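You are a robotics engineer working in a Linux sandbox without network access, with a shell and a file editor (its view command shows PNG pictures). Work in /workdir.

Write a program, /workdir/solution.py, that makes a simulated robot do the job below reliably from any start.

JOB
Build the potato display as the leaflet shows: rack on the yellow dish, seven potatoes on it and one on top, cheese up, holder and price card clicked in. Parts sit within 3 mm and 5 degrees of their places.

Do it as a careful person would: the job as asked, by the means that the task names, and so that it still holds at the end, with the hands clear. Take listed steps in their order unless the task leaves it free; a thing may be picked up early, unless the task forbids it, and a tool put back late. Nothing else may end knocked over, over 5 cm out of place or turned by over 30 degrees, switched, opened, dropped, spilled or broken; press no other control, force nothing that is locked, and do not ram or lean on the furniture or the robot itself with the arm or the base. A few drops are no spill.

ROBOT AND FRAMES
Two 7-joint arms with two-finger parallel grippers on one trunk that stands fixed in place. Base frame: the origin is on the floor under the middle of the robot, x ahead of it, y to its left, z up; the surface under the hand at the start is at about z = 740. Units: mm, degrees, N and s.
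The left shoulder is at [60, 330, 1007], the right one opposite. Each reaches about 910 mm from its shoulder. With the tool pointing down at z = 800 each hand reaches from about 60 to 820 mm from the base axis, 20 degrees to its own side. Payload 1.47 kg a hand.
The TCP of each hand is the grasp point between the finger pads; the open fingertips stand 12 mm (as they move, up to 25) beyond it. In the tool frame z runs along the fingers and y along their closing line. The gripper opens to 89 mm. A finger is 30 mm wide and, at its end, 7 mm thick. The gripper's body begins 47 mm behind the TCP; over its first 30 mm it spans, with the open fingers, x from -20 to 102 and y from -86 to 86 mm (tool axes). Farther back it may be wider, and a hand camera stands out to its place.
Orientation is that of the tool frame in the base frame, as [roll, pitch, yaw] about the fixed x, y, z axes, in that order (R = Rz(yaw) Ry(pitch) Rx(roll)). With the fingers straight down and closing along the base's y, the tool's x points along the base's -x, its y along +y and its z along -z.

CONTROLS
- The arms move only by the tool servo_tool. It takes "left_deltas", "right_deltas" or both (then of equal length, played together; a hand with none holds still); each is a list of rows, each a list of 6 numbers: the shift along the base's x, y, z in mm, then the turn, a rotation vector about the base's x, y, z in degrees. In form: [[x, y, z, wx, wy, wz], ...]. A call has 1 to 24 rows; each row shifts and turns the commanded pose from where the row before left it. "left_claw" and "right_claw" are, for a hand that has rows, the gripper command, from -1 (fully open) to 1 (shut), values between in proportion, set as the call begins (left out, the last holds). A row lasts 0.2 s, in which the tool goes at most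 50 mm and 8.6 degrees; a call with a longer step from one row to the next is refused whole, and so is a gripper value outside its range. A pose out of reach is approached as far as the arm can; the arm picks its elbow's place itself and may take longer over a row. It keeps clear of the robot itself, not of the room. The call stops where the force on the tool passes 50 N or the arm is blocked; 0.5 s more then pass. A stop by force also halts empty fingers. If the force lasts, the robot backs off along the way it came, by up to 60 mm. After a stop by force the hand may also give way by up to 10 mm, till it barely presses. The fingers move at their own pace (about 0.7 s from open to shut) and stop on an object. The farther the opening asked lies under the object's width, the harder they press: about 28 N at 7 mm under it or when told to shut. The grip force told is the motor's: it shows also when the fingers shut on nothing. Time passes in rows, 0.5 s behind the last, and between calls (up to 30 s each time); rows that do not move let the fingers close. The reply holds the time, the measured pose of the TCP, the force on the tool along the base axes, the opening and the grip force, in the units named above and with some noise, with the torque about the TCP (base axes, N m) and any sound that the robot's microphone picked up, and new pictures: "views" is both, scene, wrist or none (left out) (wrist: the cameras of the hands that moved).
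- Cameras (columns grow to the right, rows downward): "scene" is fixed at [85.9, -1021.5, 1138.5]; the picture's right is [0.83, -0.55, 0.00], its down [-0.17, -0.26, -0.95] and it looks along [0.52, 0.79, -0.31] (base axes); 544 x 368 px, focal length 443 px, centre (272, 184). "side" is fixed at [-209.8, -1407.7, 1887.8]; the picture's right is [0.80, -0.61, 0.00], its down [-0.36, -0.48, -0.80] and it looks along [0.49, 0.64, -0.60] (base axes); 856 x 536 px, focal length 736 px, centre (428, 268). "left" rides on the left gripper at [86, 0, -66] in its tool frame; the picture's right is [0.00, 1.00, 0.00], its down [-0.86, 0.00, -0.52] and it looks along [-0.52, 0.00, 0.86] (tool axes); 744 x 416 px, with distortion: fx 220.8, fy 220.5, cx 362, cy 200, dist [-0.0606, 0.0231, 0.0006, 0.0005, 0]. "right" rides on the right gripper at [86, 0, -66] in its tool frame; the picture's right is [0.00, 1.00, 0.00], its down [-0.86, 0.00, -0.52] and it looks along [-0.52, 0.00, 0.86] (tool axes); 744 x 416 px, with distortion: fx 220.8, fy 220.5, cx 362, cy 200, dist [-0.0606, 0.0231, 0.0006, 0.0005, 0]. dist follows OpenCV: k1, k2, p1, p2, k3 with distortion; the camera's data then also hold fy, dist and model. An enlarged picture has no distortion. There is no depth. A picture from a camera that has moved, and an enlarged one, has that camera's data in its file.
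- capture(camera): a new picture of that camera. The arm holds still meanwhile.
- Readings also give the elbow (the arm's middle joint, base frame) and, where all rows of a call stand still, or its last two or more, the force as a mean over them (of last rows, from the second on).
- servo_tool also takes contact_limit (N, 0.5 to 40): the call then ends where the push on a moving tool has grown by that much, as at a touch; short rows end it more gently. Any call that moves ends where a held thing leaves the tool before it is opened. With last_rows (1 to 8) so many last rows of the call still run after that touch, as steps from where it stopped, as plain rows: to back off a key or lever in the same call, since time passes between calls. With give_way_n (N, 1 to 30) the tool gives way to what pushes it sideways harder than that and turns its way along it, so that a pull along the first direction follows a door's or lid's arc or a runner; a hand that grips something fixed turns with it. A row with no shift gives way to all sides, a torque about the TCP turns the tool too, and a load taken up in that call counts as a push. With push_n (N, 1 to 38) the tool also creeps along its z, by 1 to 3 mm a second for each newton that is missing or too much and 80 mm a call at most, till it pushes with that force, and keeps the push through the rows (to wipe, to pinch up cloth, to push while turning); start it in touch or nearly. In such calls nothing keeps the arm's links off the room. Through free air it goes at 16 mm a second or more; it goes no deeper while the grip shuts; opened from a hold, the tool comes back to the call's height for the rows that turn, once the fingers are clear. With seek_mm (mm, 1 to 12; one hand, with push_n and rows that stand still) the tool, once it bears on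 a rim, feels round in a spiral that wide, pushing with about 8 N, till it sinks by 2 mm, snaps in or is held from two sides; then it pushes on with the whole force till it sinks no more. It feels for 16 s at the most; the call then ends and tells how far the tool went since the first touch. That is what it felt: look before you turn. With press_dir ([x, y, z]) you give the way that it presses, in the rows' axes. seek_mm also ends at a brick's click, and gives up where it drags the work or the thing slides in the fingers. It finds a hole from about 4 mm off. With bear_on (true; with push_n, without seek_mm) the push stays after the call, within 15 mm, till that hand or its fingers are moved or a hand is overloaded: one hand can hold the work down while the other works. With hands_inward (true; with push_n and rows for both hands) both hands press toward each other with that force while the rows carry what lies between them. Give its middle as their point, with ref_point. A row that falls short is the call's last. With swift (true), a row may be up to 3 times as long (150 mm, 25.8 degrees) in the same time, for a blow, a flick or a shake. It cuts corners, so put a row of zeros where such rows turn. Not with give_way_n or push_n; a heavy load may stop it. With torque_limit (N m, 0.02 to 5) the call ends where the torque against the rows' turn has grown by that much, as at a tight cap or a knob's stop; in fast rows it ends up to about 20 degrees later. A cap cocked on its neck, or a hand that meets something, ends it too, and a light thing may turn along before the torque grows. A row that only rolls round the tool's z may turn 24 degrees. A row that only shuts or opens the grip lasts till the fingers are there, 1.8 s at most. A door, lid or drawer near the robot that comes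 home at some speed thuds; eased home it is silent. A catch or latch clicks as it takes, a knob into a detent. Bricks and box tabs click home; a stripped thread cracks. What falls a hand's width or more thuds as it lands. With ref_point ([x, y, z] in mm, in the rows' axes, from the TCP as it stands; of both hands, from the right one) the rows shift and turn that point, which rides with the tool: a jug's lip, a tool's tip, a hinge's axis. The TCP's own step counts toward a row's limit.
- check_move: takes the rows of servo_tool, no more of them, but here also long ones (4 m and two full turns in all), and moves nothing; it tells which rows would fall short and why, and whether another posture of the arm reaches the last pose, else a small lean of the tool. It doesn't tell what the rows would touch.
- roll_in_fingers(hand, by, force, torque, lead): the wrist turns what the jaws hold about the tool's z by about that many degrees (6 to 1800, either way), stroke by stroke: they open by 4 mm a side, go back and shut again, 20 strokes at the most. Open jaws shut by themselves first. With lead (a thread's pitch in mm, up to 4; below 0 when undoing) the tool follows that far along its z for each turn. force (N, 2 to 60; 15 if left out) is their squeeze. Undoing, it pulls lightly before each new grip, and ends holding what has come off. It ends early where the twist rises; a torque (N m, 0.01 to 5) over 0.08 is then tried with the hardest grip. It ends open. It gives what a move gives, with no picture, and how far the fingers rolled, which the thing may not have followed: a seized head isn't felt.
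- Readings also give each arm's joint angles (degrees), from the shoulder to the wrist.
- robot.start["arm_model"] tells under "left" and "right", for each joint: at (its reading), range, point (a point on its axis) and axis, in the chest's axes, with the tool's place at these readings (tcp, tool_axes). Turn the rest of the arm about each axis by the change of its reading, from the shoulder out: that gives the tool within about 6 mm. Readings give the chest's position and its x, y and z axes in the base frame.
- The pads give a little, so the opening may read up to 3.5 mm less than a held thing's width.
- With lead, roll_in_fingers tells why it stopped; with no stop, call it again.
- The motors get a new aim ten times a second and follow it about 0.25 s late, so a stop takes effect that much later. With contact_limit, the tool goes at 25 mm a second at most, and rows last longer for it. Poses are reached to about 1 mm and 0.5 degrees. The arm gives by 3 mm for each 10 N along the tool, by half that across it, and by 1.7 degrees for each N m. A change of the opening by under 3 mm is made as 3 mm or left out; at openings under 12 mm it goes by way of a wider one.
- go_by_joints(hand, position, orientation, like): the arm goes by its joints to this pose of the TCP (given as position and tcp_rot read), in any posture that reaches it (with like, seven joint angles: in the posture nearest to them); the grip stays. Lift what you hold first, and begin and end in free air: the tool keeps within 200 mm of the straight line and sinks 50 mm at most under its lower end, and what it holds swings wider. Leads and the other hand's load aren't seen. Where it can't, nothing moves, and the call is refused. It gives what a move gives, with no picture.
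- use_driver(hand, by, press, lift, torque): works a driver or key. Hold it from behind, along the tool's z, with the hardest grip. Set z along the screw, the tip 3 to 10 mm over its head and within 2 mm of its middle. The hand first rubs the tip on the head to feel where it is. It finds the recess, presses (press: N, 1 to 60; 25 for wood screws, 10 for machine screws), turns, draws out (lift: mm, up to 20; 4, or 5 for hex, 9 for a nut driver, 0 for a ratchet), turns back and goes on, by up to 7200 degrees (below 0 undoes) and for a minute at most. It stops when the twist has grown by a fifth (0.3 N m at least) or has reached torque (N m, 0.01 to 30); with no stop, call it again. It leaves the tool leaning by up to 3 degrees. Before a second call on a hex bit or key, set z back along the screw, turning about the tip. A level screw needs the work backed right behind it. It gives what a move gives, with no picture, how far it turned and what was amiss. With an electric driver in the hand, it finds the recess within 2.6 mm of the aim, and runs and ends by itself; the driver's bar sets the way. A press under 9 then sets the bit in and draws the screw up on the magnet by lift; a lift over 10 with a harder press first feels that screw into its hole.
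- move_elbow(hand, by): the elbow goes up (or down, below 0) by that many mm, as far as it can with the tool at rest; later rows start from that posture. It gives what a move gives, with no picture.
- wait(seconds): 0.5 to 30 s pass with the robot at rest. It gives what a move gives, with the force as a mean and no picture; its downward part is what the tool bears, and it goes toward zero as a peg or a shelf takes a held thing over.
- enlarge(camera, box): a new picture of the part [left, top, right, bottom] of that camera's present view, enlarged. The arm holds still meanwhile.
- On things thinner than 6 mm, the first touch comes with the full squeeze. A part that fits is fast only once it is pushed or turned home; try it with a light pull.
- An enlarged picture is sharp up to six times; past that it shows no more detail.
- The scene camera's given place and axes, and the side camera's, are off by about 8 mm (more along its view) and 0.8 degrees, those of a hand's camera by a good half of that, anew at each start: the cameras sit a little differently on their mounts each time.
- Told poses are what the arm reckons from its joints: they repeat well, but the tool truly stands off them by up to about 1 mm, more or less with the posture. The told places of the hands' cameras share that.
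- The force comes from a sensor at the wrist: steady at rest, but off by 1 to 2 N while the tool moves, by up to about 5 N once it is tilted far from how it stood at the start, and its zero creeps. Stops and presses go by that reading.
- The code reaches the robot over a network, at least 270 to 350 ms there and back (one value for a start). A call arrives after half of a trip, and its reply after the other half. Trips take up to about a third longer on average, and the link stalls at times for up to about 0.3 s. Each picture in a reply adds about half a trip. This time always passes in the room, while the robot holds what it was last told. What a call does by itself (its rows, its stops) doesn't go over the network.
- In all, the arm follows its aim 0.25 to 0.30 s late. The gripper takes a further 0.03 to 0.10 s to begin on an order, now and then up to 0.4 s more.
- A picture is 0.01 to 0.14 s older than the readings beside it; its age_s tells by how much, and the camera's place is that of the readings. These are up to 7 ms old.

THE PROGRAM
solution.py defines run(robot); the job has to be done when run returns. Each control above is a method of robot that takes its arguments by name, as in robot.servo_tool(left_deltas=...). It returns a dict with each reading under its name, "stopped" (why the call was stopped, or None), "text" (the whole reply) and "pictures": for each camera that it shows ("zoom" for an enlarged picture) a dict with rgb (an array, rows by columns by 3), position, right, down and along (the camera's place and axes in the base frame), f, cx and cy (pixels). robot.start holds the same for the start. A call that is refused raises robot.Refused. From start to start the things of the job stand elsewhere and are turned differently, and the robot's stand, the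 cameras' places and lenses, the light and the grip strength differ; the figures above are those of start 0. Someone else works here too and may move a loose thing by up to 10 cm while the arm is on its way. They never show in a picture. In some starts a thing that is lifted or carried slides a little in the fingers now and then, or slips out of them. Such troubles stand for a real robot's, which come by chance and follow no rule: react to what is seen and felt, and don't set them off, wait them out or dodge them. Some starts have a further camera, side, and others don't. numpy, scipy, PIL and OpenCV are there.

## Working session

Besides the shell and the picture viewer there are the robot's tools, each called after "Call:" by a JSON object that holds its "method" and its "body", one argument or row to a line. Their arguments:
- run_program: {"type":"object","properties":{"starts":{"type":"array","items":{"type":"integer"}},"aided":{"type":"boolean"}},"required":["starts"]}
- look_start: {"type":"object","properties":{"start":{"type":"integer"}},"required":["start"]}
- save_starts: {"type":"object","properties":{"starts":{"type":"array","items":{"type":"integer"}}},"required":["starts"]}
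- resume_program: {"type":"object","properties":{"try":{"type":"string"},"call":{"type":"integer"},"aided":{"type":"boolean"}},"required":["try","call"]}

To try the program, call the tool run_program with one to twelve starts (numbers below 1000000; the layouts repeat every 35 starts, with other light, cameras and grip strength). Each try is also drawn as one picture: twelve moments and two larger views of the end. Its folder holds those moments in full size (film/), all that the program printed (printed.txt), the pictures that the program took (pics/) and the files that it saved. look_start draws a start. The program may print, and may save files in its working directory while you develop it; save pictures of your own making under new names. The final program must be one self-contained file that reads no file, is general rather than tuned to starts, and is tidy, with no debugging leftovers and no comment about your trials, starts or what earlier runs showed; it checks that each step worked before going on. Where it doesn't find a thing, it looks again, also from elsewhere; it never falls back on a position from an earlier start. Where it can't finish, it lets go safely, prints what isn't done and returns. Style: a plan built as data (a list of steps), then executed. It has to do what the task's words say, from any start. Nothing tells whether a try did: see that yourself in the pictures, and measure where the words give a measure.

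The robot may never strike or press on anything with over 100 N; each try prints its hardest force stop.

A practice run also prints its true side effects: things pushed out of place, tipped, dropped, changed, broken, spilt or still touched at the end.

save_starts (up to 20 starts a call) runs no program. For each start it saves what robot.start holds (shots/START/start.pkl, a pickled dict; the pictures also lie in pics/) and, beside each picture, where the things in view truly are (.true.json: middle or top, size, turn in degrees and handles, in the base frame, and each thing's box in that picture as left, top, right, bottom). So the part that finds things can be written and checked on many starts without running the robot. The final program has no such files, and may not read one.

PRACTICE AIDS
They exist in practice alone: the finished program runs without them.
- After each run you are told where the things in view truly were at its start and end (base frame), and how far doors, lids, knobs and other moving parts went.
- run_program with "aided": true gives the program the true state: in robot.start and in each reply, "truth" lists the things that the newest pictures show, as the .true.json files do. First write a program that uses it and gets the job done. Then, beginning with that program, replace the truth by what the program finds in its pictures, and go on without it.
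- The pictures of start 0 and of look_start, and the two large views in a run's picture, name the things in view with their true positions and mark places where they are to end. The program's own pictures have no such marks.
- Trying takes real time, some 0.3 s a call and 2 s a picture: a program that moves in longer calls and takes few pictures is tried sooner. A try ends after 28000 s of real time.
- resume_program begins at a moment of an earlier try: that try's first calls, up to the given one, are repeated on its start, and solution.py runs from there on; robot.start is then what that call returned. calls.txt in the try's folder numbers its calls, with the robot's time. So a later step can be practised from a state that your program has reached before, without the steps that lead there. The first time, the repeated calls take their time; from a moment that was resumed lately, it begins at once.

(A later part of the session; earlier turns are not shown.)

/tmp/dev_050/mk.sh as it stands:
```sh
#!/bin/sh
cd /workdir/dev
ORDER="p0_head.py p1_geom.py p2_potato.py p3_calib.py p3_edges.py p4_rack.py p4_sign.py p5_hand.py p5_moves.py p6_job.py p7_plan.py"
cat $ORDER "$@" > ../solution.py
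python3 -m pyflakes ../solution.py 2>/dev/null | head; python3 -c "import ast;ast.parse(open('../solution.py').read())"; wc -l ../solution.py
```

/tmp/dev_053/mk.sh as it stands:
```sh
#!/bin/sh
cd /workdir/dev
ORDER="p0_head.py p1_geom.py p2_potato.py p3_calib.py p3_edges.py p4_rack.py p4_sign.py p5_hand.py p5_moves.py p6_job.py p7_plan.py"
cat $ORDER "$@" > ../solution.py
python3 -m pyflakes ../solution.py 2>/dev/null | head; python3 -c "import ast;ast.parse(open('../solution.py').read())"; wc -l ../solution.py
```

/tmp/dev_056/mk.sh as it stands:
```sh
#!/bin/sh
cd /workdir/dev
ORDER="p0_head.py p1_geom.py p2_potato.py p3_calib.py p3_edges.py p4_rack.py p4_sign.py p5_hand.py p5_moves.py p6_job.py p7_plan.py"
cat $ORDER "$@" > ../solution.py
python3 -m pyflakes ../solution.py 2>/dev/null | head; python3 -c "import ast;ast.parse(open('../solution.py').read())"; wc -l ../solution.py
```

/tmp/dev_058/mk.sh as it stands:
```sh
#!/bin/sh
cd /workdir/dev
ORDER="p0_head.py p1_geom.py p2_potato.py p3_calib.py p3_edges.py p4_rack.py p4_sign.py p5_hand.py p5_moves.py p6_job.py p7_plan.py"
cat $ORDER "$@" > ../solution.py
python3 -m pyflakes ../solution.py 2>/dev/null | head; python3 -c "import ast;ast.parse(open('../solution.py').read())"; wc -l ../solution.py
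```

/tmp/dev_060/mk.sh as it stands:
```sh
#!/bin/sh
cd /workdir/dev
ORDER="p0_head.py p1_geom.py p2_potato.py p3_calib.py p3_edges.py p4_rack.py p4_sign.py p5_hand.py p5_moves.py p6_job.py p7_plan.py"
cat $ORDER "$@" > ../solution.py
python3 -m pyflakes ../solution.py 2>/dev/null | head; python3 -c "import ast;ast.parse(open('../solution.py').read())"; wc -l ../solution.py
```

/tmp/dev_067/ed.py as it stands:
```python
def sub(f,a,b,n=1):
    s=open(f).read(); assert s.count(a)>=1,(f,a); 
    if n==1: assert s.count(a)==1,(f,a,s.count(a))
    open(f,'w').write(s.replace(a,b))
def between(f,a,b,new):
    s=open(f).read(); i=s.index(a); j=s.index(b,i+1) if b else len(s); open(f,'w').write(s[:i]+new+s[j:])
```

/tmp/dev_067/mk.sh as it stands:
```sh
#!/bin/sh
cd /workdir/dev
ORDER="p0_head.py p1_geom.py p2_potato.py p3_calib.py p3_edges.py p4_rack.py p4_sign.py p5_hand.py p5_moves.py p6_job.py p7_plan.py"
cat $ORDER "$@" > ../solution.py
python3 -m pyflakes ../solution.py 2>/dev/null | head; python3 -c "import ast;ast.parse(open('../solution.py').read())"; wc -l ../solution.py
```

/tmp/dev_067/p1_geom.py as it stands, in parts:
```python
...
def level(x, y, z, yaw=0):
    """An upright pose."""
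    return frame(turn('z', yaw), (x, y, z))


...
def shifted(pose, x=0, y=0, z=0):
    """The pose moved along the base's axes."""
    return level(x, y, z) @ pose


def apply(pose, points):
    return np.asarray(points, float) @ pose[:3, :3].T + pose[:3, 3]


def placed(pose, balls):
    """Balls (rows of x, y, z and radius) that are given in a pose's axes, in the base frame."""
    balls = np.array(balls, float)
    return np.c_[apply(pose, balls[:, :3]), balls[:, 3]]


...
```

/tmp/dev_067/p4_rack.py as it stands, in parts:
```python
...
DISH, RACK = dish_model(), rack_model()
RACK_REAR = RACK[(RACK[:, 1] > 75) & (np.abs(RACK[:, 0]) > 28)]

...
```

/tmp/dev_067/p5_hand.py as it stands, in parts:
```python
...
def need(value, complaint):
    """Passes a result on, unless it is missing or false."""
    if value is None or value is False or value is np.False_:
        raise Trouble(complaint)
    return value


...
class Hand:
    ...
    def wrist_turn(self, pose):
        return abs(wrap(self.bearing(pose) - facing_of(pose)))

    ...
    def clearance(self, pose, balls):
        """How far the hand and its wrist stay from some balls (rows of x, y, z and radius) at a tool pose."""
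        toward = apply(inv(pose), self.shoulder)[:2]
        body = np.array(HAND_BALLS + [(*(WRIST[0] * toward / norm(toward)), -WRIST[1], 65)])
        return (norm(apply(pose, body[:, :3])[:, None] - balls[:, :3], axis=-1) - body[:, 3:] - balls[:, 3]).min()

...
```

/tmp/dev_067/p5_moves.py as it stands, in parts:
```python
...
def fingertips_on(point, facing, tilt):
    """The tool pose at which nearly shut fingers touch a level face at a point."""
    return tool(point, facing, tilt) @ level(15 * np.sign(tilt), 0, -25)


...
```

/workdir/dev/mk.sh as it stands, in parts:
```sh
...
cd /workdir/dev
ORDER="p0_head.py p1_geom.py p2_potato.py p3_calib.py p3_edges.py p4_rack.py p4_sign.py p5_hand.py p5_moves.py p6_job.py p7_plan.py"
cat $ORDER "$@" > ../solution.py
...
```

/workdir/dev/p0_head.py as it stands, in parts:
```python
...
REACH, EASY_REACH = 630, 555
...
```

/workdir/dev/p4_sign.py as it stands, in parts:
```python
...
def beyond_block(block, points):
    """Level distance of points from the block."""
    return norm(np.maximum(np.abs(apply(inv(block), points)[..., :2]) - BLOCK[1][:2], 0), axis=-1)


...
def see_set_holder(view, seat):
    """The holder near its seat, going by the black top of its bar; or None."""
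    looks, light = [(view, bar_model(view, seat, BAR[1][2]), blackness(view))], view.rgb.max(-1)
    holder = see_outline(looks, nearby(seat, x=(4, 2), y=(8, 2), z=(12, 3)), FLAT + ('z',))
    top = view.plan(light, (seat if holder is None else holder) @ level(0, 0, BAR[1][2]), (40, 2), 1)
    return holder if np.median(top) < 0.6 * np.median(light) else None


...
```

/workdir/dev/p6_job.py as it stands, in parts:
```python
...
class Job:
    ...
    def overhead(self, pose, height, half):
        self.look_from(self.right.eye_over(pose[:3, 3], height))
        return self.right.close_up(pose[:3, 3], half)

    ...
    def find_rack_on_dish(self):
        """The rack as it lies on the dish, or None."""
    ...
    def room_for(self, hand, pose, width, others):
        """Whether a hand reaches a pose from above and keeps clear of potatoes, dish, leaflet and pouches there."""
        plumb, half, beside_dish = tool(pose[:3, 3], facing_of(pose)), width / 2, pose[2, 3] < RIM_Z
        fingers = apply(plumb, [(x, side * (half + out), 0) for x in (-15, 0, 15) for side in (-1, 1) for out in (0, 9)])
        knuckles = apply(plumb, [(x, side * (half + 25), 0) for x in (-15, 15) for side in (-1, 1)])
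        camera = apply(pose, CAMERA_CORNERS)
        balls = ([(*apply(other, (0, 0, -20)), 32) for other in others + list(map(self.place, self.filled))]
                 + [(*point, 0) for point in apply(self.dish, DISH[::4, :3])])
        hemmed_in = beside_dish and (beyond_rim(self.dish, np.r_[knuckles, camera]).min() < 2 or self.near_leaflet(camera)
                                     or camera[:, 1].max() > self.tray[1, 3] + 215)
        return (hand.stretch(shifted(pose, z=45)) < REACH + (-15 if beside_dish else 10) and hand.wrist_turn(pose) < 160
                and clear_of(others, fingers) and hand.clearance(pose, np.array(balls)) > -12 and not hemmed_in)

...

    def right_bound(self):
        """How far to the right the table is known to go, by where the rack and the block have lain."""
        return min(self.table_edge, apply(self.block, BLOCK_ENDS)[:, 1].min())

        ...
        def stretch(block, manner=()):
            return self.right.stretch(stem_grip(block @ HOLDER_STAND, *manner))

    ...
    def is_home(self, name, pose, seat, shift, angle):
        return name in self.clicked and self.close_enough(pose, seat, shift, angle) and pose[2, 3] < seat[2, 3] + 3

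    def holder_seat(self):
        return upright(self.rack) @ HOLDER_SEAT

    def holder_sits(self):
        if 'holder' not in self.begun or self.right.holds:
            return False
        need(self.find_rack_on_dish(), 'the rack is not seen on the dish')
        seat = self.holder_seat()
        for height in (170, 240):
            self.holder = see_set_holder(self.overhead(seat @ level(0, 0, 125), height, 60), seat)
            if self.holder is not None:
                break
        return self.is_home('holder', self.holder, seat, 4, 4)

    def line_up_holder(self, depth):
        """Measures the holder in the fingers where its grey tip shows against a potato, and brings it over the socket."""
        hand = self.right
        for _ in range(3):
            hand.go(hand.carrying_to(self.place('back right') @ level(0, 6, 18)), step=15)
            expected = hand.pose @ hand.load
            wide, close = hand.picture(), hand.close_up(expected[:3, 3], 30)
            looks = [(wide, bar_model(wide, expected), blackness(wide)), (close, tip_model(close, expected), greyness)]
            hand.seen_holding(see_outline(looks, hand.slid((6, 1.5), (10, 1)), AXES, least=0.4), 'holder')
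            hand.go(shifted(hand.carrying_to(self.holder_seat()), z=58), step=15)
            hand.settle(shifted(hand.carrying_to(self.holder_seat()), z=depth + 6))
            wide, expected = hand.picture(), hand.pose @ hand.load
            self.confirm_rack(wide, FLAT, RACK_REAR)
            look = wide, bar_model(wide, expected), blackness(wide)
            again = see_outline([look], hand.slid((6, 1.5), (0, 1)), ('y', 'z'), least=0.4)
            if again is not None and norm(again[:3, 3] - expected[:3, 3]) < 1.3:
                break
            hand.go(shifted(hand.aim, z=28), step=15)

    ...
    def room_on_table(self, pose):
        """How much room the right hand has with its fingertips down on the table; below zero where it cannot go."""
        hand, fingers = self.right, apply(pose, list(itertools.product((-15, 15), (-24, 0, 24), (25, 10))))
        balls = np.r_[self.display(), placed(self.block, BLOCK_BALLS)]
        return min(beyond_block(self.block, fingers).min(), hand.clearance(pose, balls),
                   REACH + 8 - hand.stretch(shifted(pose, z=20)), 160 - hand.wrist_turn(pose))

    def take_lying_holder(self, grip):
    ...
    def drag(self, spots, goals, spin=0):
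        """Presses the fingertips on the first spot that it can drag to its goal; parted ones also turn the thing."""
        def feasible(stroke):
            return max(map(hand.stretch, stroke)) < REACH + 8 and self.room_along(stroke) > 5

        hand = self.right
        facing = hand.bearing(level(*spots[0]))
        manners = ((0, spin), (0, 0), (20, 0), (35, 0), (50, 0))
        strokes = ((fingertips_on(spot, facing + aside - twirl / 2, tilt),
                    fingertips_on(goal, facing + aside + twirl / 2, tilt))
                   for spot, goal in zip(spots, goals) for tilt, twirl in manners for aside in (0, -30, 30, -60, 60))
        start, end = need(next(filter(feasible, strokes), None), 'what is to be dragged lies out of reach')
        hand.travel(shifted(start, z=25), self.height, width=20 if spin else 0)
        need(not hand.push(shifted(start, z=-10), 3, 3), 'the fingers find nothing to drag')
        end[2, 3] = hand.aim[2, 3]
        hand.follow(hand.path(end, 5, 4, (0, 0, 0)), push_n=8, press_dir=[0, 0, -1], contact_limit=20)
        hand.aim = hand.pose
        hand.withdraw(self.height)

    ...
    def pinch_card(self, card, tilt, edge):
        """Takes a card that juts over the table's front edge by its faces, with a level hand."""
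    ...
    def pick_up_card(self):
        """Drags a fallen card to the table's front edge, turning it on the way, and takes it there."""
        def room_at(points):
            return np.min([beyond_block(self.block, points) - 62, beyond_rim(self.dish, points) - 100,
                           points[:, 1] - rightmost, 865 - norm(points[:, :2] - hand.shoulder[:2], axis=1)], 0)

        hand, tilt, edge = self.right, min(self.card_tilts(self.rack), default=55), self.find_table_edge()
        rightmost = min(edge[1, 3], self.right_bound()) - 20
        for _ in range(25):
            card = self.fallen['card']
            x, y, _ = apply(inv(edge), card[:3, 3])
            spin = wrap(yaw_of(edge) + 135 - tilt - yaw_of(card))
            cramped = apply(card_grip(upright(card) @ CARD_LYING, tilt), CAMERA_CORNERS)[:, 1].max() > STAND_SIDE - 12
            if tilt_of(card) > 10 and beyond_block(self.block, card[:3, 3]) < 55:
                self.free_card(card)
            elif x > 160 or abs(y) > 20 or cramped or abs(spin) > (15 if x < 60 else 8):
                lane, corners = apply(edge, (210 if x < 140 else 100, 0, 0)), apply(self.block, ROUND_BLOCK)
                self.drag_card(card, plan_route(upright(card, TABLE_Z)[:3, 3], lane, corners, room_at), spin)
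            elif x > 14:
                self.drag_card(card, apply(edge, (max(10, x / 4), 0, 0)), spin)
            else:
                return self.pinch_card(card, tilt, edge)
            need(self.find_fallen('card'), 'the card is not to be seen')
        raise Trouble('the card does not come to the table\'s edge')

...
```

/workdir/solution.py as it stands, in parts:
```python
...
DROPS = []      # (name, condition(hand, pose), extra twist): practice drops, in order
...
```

```bash
cd /workdir/dev; cp -r /workdir/dev /tmp/dev_071; cat > /tmp/e.py <<'E'
from ed import sub
sub('p6_job.py','''        balls = ([(*apply(other, (0, 0, -20)), 32) for other in others + list(map(self.place, self.filled))]
                 + [(*point, 0) for point in apply(self.dish, DISH[::4, :3])])
''','''        balls = [(*apply(other, (0, 0, -20)), 32) for other in others + list(map(self.place, self.filled))]
        balls += list(placed(self.dish, RIM_BALLS))
''')
sub('p4_rack.py','''RACK_REAR = ''','''RIM_BALLS = [(*point, 0) for point in DISH[::4, :3]]
RACK_REAR = ''')
sub('p6_job.py','''        return min(beyond_block(self.block, fingers).min(), hand.clearance(pose, balls),
                   REACH + 8 - hand.stretch(shifted(pose, z=20)), 160 - hand.wrist_turn(pose))
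''','''        return min(beyond_block(self.block, fingers).min(), hand.clearance(pose, balls), self.room_at_rim([pose]) + 5,
                   REACH + 8 - hand.stretch(shifted(pose, z=20)), 160 - hand.wrist_turn(pose))
''')
sub('p6_job.py','''    def right_bound(self):
''','''    def room_at_rim(self, poses):
        return min(self.right.clearance(pose, placed(self.dish, RIM_BALLS)) for pose in poses)

    def right_bound(self):
''')
sub('p6_job.py','''        strokes = ((fingertips_on(spot, facing + aside - twirl / 2, tilt),
                    fingertips_on(goal, facing + aside + twirl / 2, tilt))
                   for spot, goal in zip(spots, goals) for tilt, twirl in manners for aside in (0, -30, 30, -60, 60))
        start, end = need(next(filter(feasible, strokes), None), 'what is to be dragged lies out of reach')
''','''        strokes = ([fingertips_on(spot + part * (goal - spot), facing + aside + (part - 0.5) * twirl, tilt)
                    for part in np.linspace(0, 1, 4)]
                   for spot, goal in zip(spots, goals) for tilt, twirl in manners for aside in (0, -30, 30, -60, 60))
        best = max(filter(feasible, strokes), key=lambda stroke: min(0, self.room_at_rim(stroke)), default=None)
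        start, *_, end = need(best, 'what is to be dragged lies out of reach')
''')
sub('p6_job.py','''            else:
                return self.pinch_card(card, tilt, edge)
''','''            else:
                self.find_holder_again()
                return self.pinch_card(card, tilt, edge)
''')
E
./py /tmp/e.py; cat ed.py; cat res.sh; ls ../runs/071_start7/*.pkl | tail -5
```

```text
def sub(f,a,b,n=1):
    s=open(f).read(); assert s.count(a)>=1,(f,a); 
    if n==1: assert s.count(a)==1,(f,a,s.count(a))
    open(f,'w').write(s.replace(a,b))
def between(f,a,b,new):
    s=open(f).read(); i=s.index(a); j=s.index(b,i+1) if b else len(s); open(f,'w').write(s[:i]+new+s[j:])
#!/bin/sh
# res.sh RUN STEP : debug build that resumes from a saved state
cd /workdir/dev; f=$(ls ../runs/$1/state_$2_*.pkl); echo $f
./mk.sh dbg.py; echo "RESUME = '$(base64 -w0 $f)'" >> ../solution.py
../runs/071_start7/state_21_call668.pkl
../runs/071_start7/state_22_call709.pkl
../runs/071_start7/state_24_call1467.pkl
../runs/071_start7/state_25_call1484.pkl
../runs/071_start7/state_26_call1484.pkl
```

```bash
cd /workdir/dev; cat > /tmp/e.py <<'E'
from ed import sub, between
between('p6_job.py','    def holder_sits(self):','    def line_up_holder','''    def find_set_holder(self):
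        """The holder as it stands in the rack, or None."""
        need(self.find_rack_on_dish(), 'the rack is not seen on the dish')
        seat = self.holder_seat()
        fits = (see_set_holder(self.overhead(seat @ level(0, 0, 125), height, 60), seat) for height in (170, 240))
        return next((fit for fit in fits if fit is not None), None)

    def holder_sits(self):
        if 'holder' not in self.begun or self.right.holds:
            return False
        self.holder = self.find_set_holder()
        return self.is_home('holder', self.holder, self.holder_seat(), 4, 4)

''')
sub('p6_job.py','''                self.find_holder_again()
''','''                self.holder = need(self.find_set_holder(), 'the holder is not where it was')
''')
E
./py /tmp/e.py; ./res.sh 071_start7 22; tail -5 ../runs/071_start7/calls.txt | cut -c1-200; grep -n "DROPS +=" -r ../runs/071_start7/*.py | cut -c1-200
```

```text
../runs/071_start7/state_22_call709.pkl
2510 ../solution.py
1489 2511.4 s servo_tool
1490 2512.4 s servo_tool
1491 2513.5 s servo_tool
1492 2514.8 s servo_tool
1493 2517.3 s servo_tool
2504:DROPS += [('card', carried(_g.uniform(5, 120)) if _g.random() < 0.7 else lifted(_g.uniform(45, 90)))]
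```

```bash
cd /workdir/dev; echo "DROPS += [('card', carried(40))]" >> ../solution.py
```

```text
(no output)
```

Call:
{"method": "resume_program", "body": {
  "try": "runs/071_start7",
  "call": 709,
  "aided": true
}}

```text
start 7: the program ran to its end; ended at 1542 s after 268 calls; force stops 0; side effects: none; picture: runs/072_start7/film.png
truly, at the start (base frame, mm): square yellow dish middle [626.0, -149.0, 776.0], turned -88.0 degrees; potato rack middle [486.0, -444.0, 765.0], turned -175.0 degrees; cheese potato middle [518.0, 94.0, 764.0], turned -176.0 degrees; cheese potato middle [517.0, 180.0, 764.0], turned 177.0 degrees; cheese potato middle [513.0, 263.0, 764.0], turned 2.0 degrees; cheese potato middle [616.0, 97.0, 764.0], turned -179.0 degrees; cheese potato middle [612.0, 179.0, 764.0], turned -3.0 degrees; cheese potato middle [612.0, 269.0, 764.0], turned -174.0 degrees; cheese potato middle [712.0, 95.0, 764.0], turned 5.0 degrees; cheese potato middle [712.0, 185.0, 764.0], turned 179.0 degrees; card holder middle [901.0, -319.0, 811.0], turned -123.0 degrees; cheese potato price card middle [840.0, -416.0, 781.0], turned -123.0 degrees; uncapped kale pouch middle [557.0, 450.0, 806.0], turned -87.0 degrees; dark baking tray middle [613.0, 181.0, 746.0], turned -89.0 degrees; uncapped kale pouch middle [627.0, 450.0, 806.0], turned -92.0 degrees; uncapped kale pouch middle [697.0, 450.0, 806.0], turned -89.0 degrees
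truly, at the end (base frame, mm): square yellow dish middle [626.0, -149.0, 776.0], turned -88.0 degrees; potato rack middle [627.0, -149.0, 820.0], turned -89.0 degrees; cheese potato middle [696.0, -194.0, 835.0], turned -89.0 degrees; cheese potato middle [694.0, -97.0, 835.0], turned -89.0 degrees; cheese potato middle [626.0, -148.0, 835.0], turned -89.0 degrees; cheese potato middle [627.0, -225.0, 835.0], turned -89.0 degrees; cheese potato middle [624.0, -72.0, 835.0], turned -89.0 degrees; cheese potato middle [554.0, -102.0, 835.0], turned -89.0 degrees; cheese potato middle [557.0, -199.0, 835.0], turned -89.0 degrees; cheese potato middle [625.0, -148.0, 874.0], turned -89.0 degrees; card holder middle [734.0, -147.0, 881.0], turned -88.0 degrees; cheese potato price card middle [734.0, -146.0, 969.0], turned 92.0 degrees; uncapped kale pouch middle [557.0, 450.0, 806.0], turned -87.0 degrees; uncapped carrot pouch middle [557.0, 570.0, 806.0], turned -93.0 degrees; uncapped kale pouch middle [627.0, 450.0, 806.0], turned -92.0 degrees; uncapped carrot pouch middle [627.0, 570.0, 806.0], turned -88.0 degrees
truly, parts that move: pizza box inner wall turns from 90 (shut) to 0 (open) degrees: 0 at the start, 0 to 0 on the way, 0 at the end; pizza box wall top turns from 90 (shut) to 0 (open) degrees: -0 at the start, -0 to -0 on the way, -0 at the end; pizza box right front ear turns from 90 (shut) to 0 (open) degrees: -0 at the start, -0 to -0 on the way, -0 at the end; pizza box left front ear turns from 90 (shut) to 0 (open) degrees: -0 at the start, -0 to -0 on the way, -0 at the end; pizza box front wall turns from 90 (shut) to 0 (open) degrees: -0 at the start, -0 to -0 on the way, -0 at the end; pizza box right side turns from 90 (shut) to 0 (open)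 degrees: 0 at the start, 0 to 0 on the way, 0 at the end
price card clicked in: the right hand was stopped
The potato display is built.
```

View /workdir/runs/072_start7/film.png

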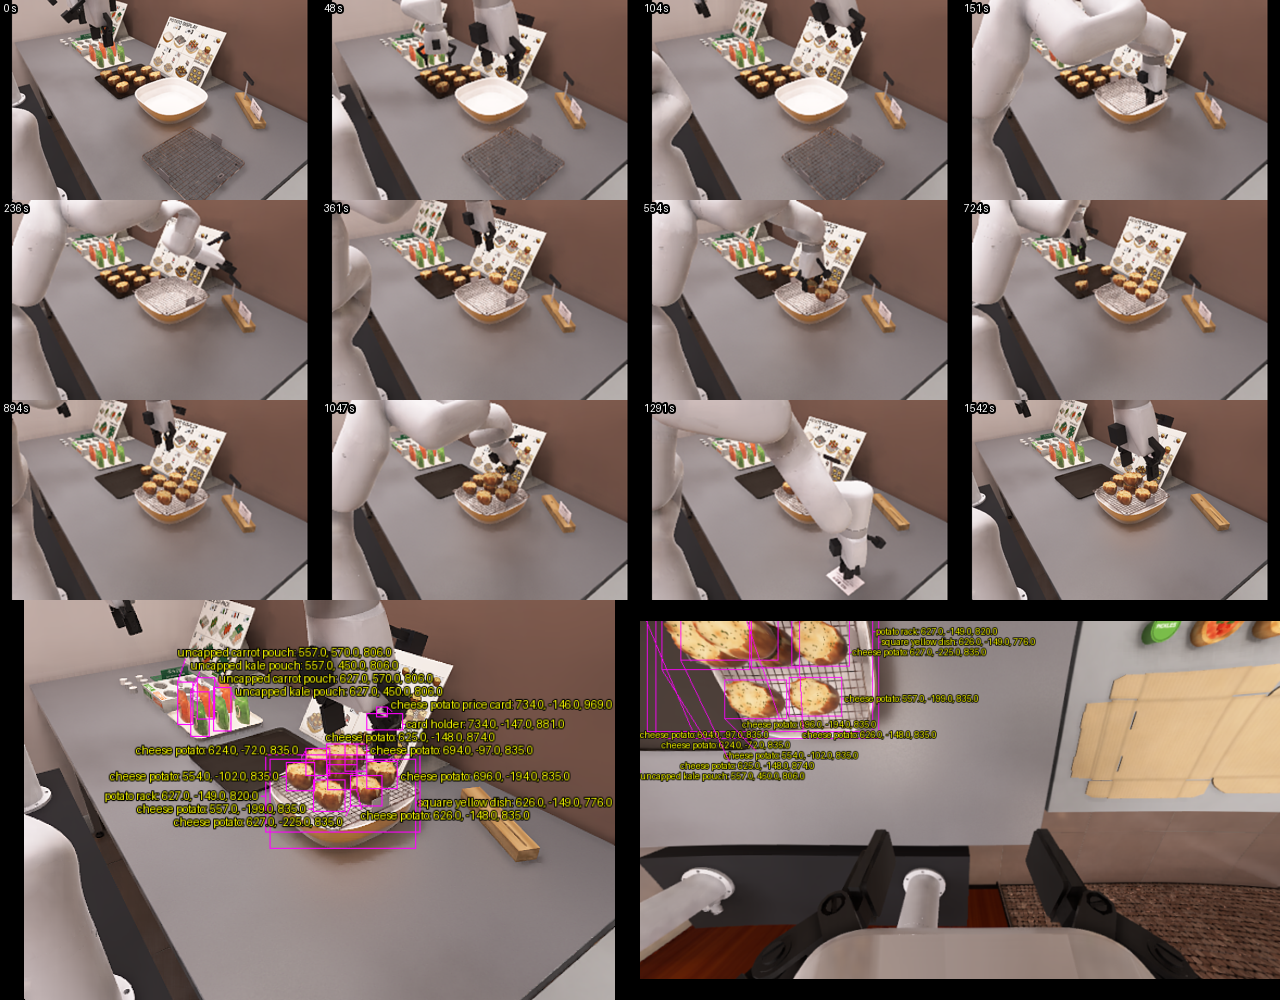

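```bash
cd /workdir/dev; cut -c1-170 ../runs/072_start7/log.txt | grep -v "see_lying\|DRAG" | head -50; ./mk.sh; python3 /tmp/lint.py; awk 'length>124 {print FILENAME": "FNR}' ../solution.py; grep -c "DROPS\|Spy" ../solution.py
```

```text
ACT price card clicked in #0 0s R [-18, 22, 44, 93, -27, 55, 34] [208, -339, 1265]
    001_findblock_rz see_block (812.9 -352.2 768.0 yaw -117.5 tilt 0.0) 0.94 T(813 -353 754 yaw -117 tilt 0)
    001_findblock_rz see_outline (786.4 -403.4 746.0 yaw -117.4 tilt 0.0) 1.00 
    002_takecard_rw see_outline (814.8 -351.7 768.0 yaw -116.6 tilt 0.0) 0.53 
  DROP card (755.1 -352.6 964.2 yaw -105.5 tilt 0.1)
    ! #19 setcard 1089s r [754.5, -352.5, 1037.4] [0.3, 0.6, -0.7] 26.7 [-47, 61, 67, 58, 0, 72, -80] heard: thud
  TROUBLE #21 ['x', 'setcard'] the right hand was stopped
ACT price card clicked in #30 1103s R [-45, 60, 67, 52, 0, 76, -78] [281, -482, 1137]
    003_findblock_rz see_block (812.9 -351.7 768.0 yaw -117.7 tilt 0.0) 0.70 T(813 -353 754 yaw -118 tilt 0)
    003_findblock_rz see_outline None 0.24 
    003_findblock_rz see_outline None 0.41 
    006_setcard_rz see_outline (197.6 -648.5 740.0 yaw -0.0 tilt 0.0) 1.00 
    006_setcard_rz see_table_corner (197.6 -648.5 740.0 yaw -0.0 tilt 0.0) 1.00 
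    008_findblock_rz see_block (834.8 -360.9 768.0 yaw -119.3 tilt 0.0) 0.81 T(834 -362 754 yaw -119 tilt 0)
    010_findblock_rz see_block (859.4 -372.0 768.0 yaw -113.3 tilt 0.0) 0.91 T(859 -373 754 yaw -113 tilt 0)
    020_finddish_rz see_dish (625.4 -147.8 810.7 yaw -88.4 tilt 0.0) 0.86 T(626 -149 776 yaw -88 tilt 0)
    020_finddish_rz see_rack (626.2 -148.4 814.8 yaw -88.7 tilt 0.3) 0.68 T(627 -149 820 yaw -89 tilt 0)
    021_setcard_rz see_outline (734.5 -145.8 815.4 yaw -88.3 tilt 0.0) 1.00 
    joints #192 1419s right [-101, 29, -3, 114, 38, 122, 110] [145.2, -617.8, 941.8] None
    joints #200 1438s right [-36, -24, -11, 134, -4, 69, 46] [297.8, -596.9, 1000.0] None
    022_lineupcard_lz see_outline (734.5 -146.6 815.4 yaw -88.3 tilt 0.1) 0.98 
    022_lineupcard_lz see_outline (733.4 -148.0 963.3 yaw -88.3 tilt 0.1) 1.00 
    in hand card [0.8, 0.0, -1.1, -0.0, -0.1, 0.0]
    023_lineupcard_lz see_outline (734.5 -146.6 815.4 yaw -88.3 tilt 0.1) 0.98 
    023_lineupcard_lz see_outline (735.5 -146.8 961.1 yaw -88.3 tilt 0.2) 1.00 
    in hand card [-0.2, 0.0, 0.2, -0.0, 0.0, 0.0]
    024_lineupcard_lz see_outline (734.5 -146.6 815.4 yaw -88.3 tilt 0.1) 0.98 
    024_lineupcard_lz see_outline (734.9 -147.5 961.0 yaw -88.3 tilt 0.1) 1.00 
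    in hand card [0.1, 0.0, 0.1, -0.0, -0.0, 0.0]
    025_lineupcard_lz see_outline (734.5 -146.5 815.4 yaw -88.3 tilt 0.1) 0.98 
    025_lineupcard_lz see_outline (735.1 -147.7 961.6 yaw -88.3 tilt 0.1) 1.00 
    in hand card [0.1, 0.0, -0.1, -0.0, -0.1, 0.0]
    ! #243 clickin 1501s r [734.3, -144.7, 1013.3] [0.1, 0.5, 4.6] 2.0 [7, 49, -14, 49, 55, 88, -98] heard: snap
    026_cardsits_lz see_outline (734.5 -147.4 815.4 yaw -88.3 tilt 0.1) 0.99 
    026_cardsits_lz see_outline (734.5 -147.2 934.6 yaw -88.3 tilt 0.1) 1.00 
    OFF cardsits [-0.0, 0.0, 0.3, 0.0, -0.0, -0.0] True
DONE price card clicked in #248 1508s
    027_finddish_rz see_dish (625.4 -147.9 811.0 yaw -88.4 tilt 0.0) 0.88 T(626 -149 776 yaw -88 tilt 0)
    027_finddish_rz see_rack (626.2 -148.5 814.9 yaw -88.7 tilt 0.4) 0.69 T(627 -149 820 yaw -89 tilt 0)
    028_signupright_rz see_outline (734.2 -146.1 814.9 yaw -88.3 tilt 0.2) 1.00 
    028_signupright_rz see_sign (734.2 -146.1 814.9 yaw -88.3 tilt 0.2) 1.00 T(734 -146 969 yaw 92 tilt 0)
    OFF signupright [-0.3, -0.2, -0.0, 0.1, -0.1, 0.4] True
DONE sign upright #256 1525s
    029_findblock_rz see_block (859.7 -371.8 768.0 yaw -113.3 tilt 0.0) 0.93 T(859 -373 754 yaw -113 tilt 0)
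DONE block back in its place #259 1530s
DONE dish back in its place #259 1530s
ACT hands clear #259 1530s R [30, 14, -33, 100, 12, 38, -7] [173, -297, 1280]
DONE hands clear #268 1542s
real 231 s
2255 ../solution.py
once: ['run']
long >130: 0  >120: 17 124
no docstring: ['__init__', 'project', '__init__', '__init__', 'card_sits', 'sign_upright']
0
```

```bash
cp /workdir/solution.py /tmp/final_073.py; md5sum /workdir/solution.py; rm -rf /tmp/dev_073; cp -r /workdir/dev /tmp/dev_073
```

```text
e71010c6961c02924fa4244247eda757  /workdir/solution.py
```

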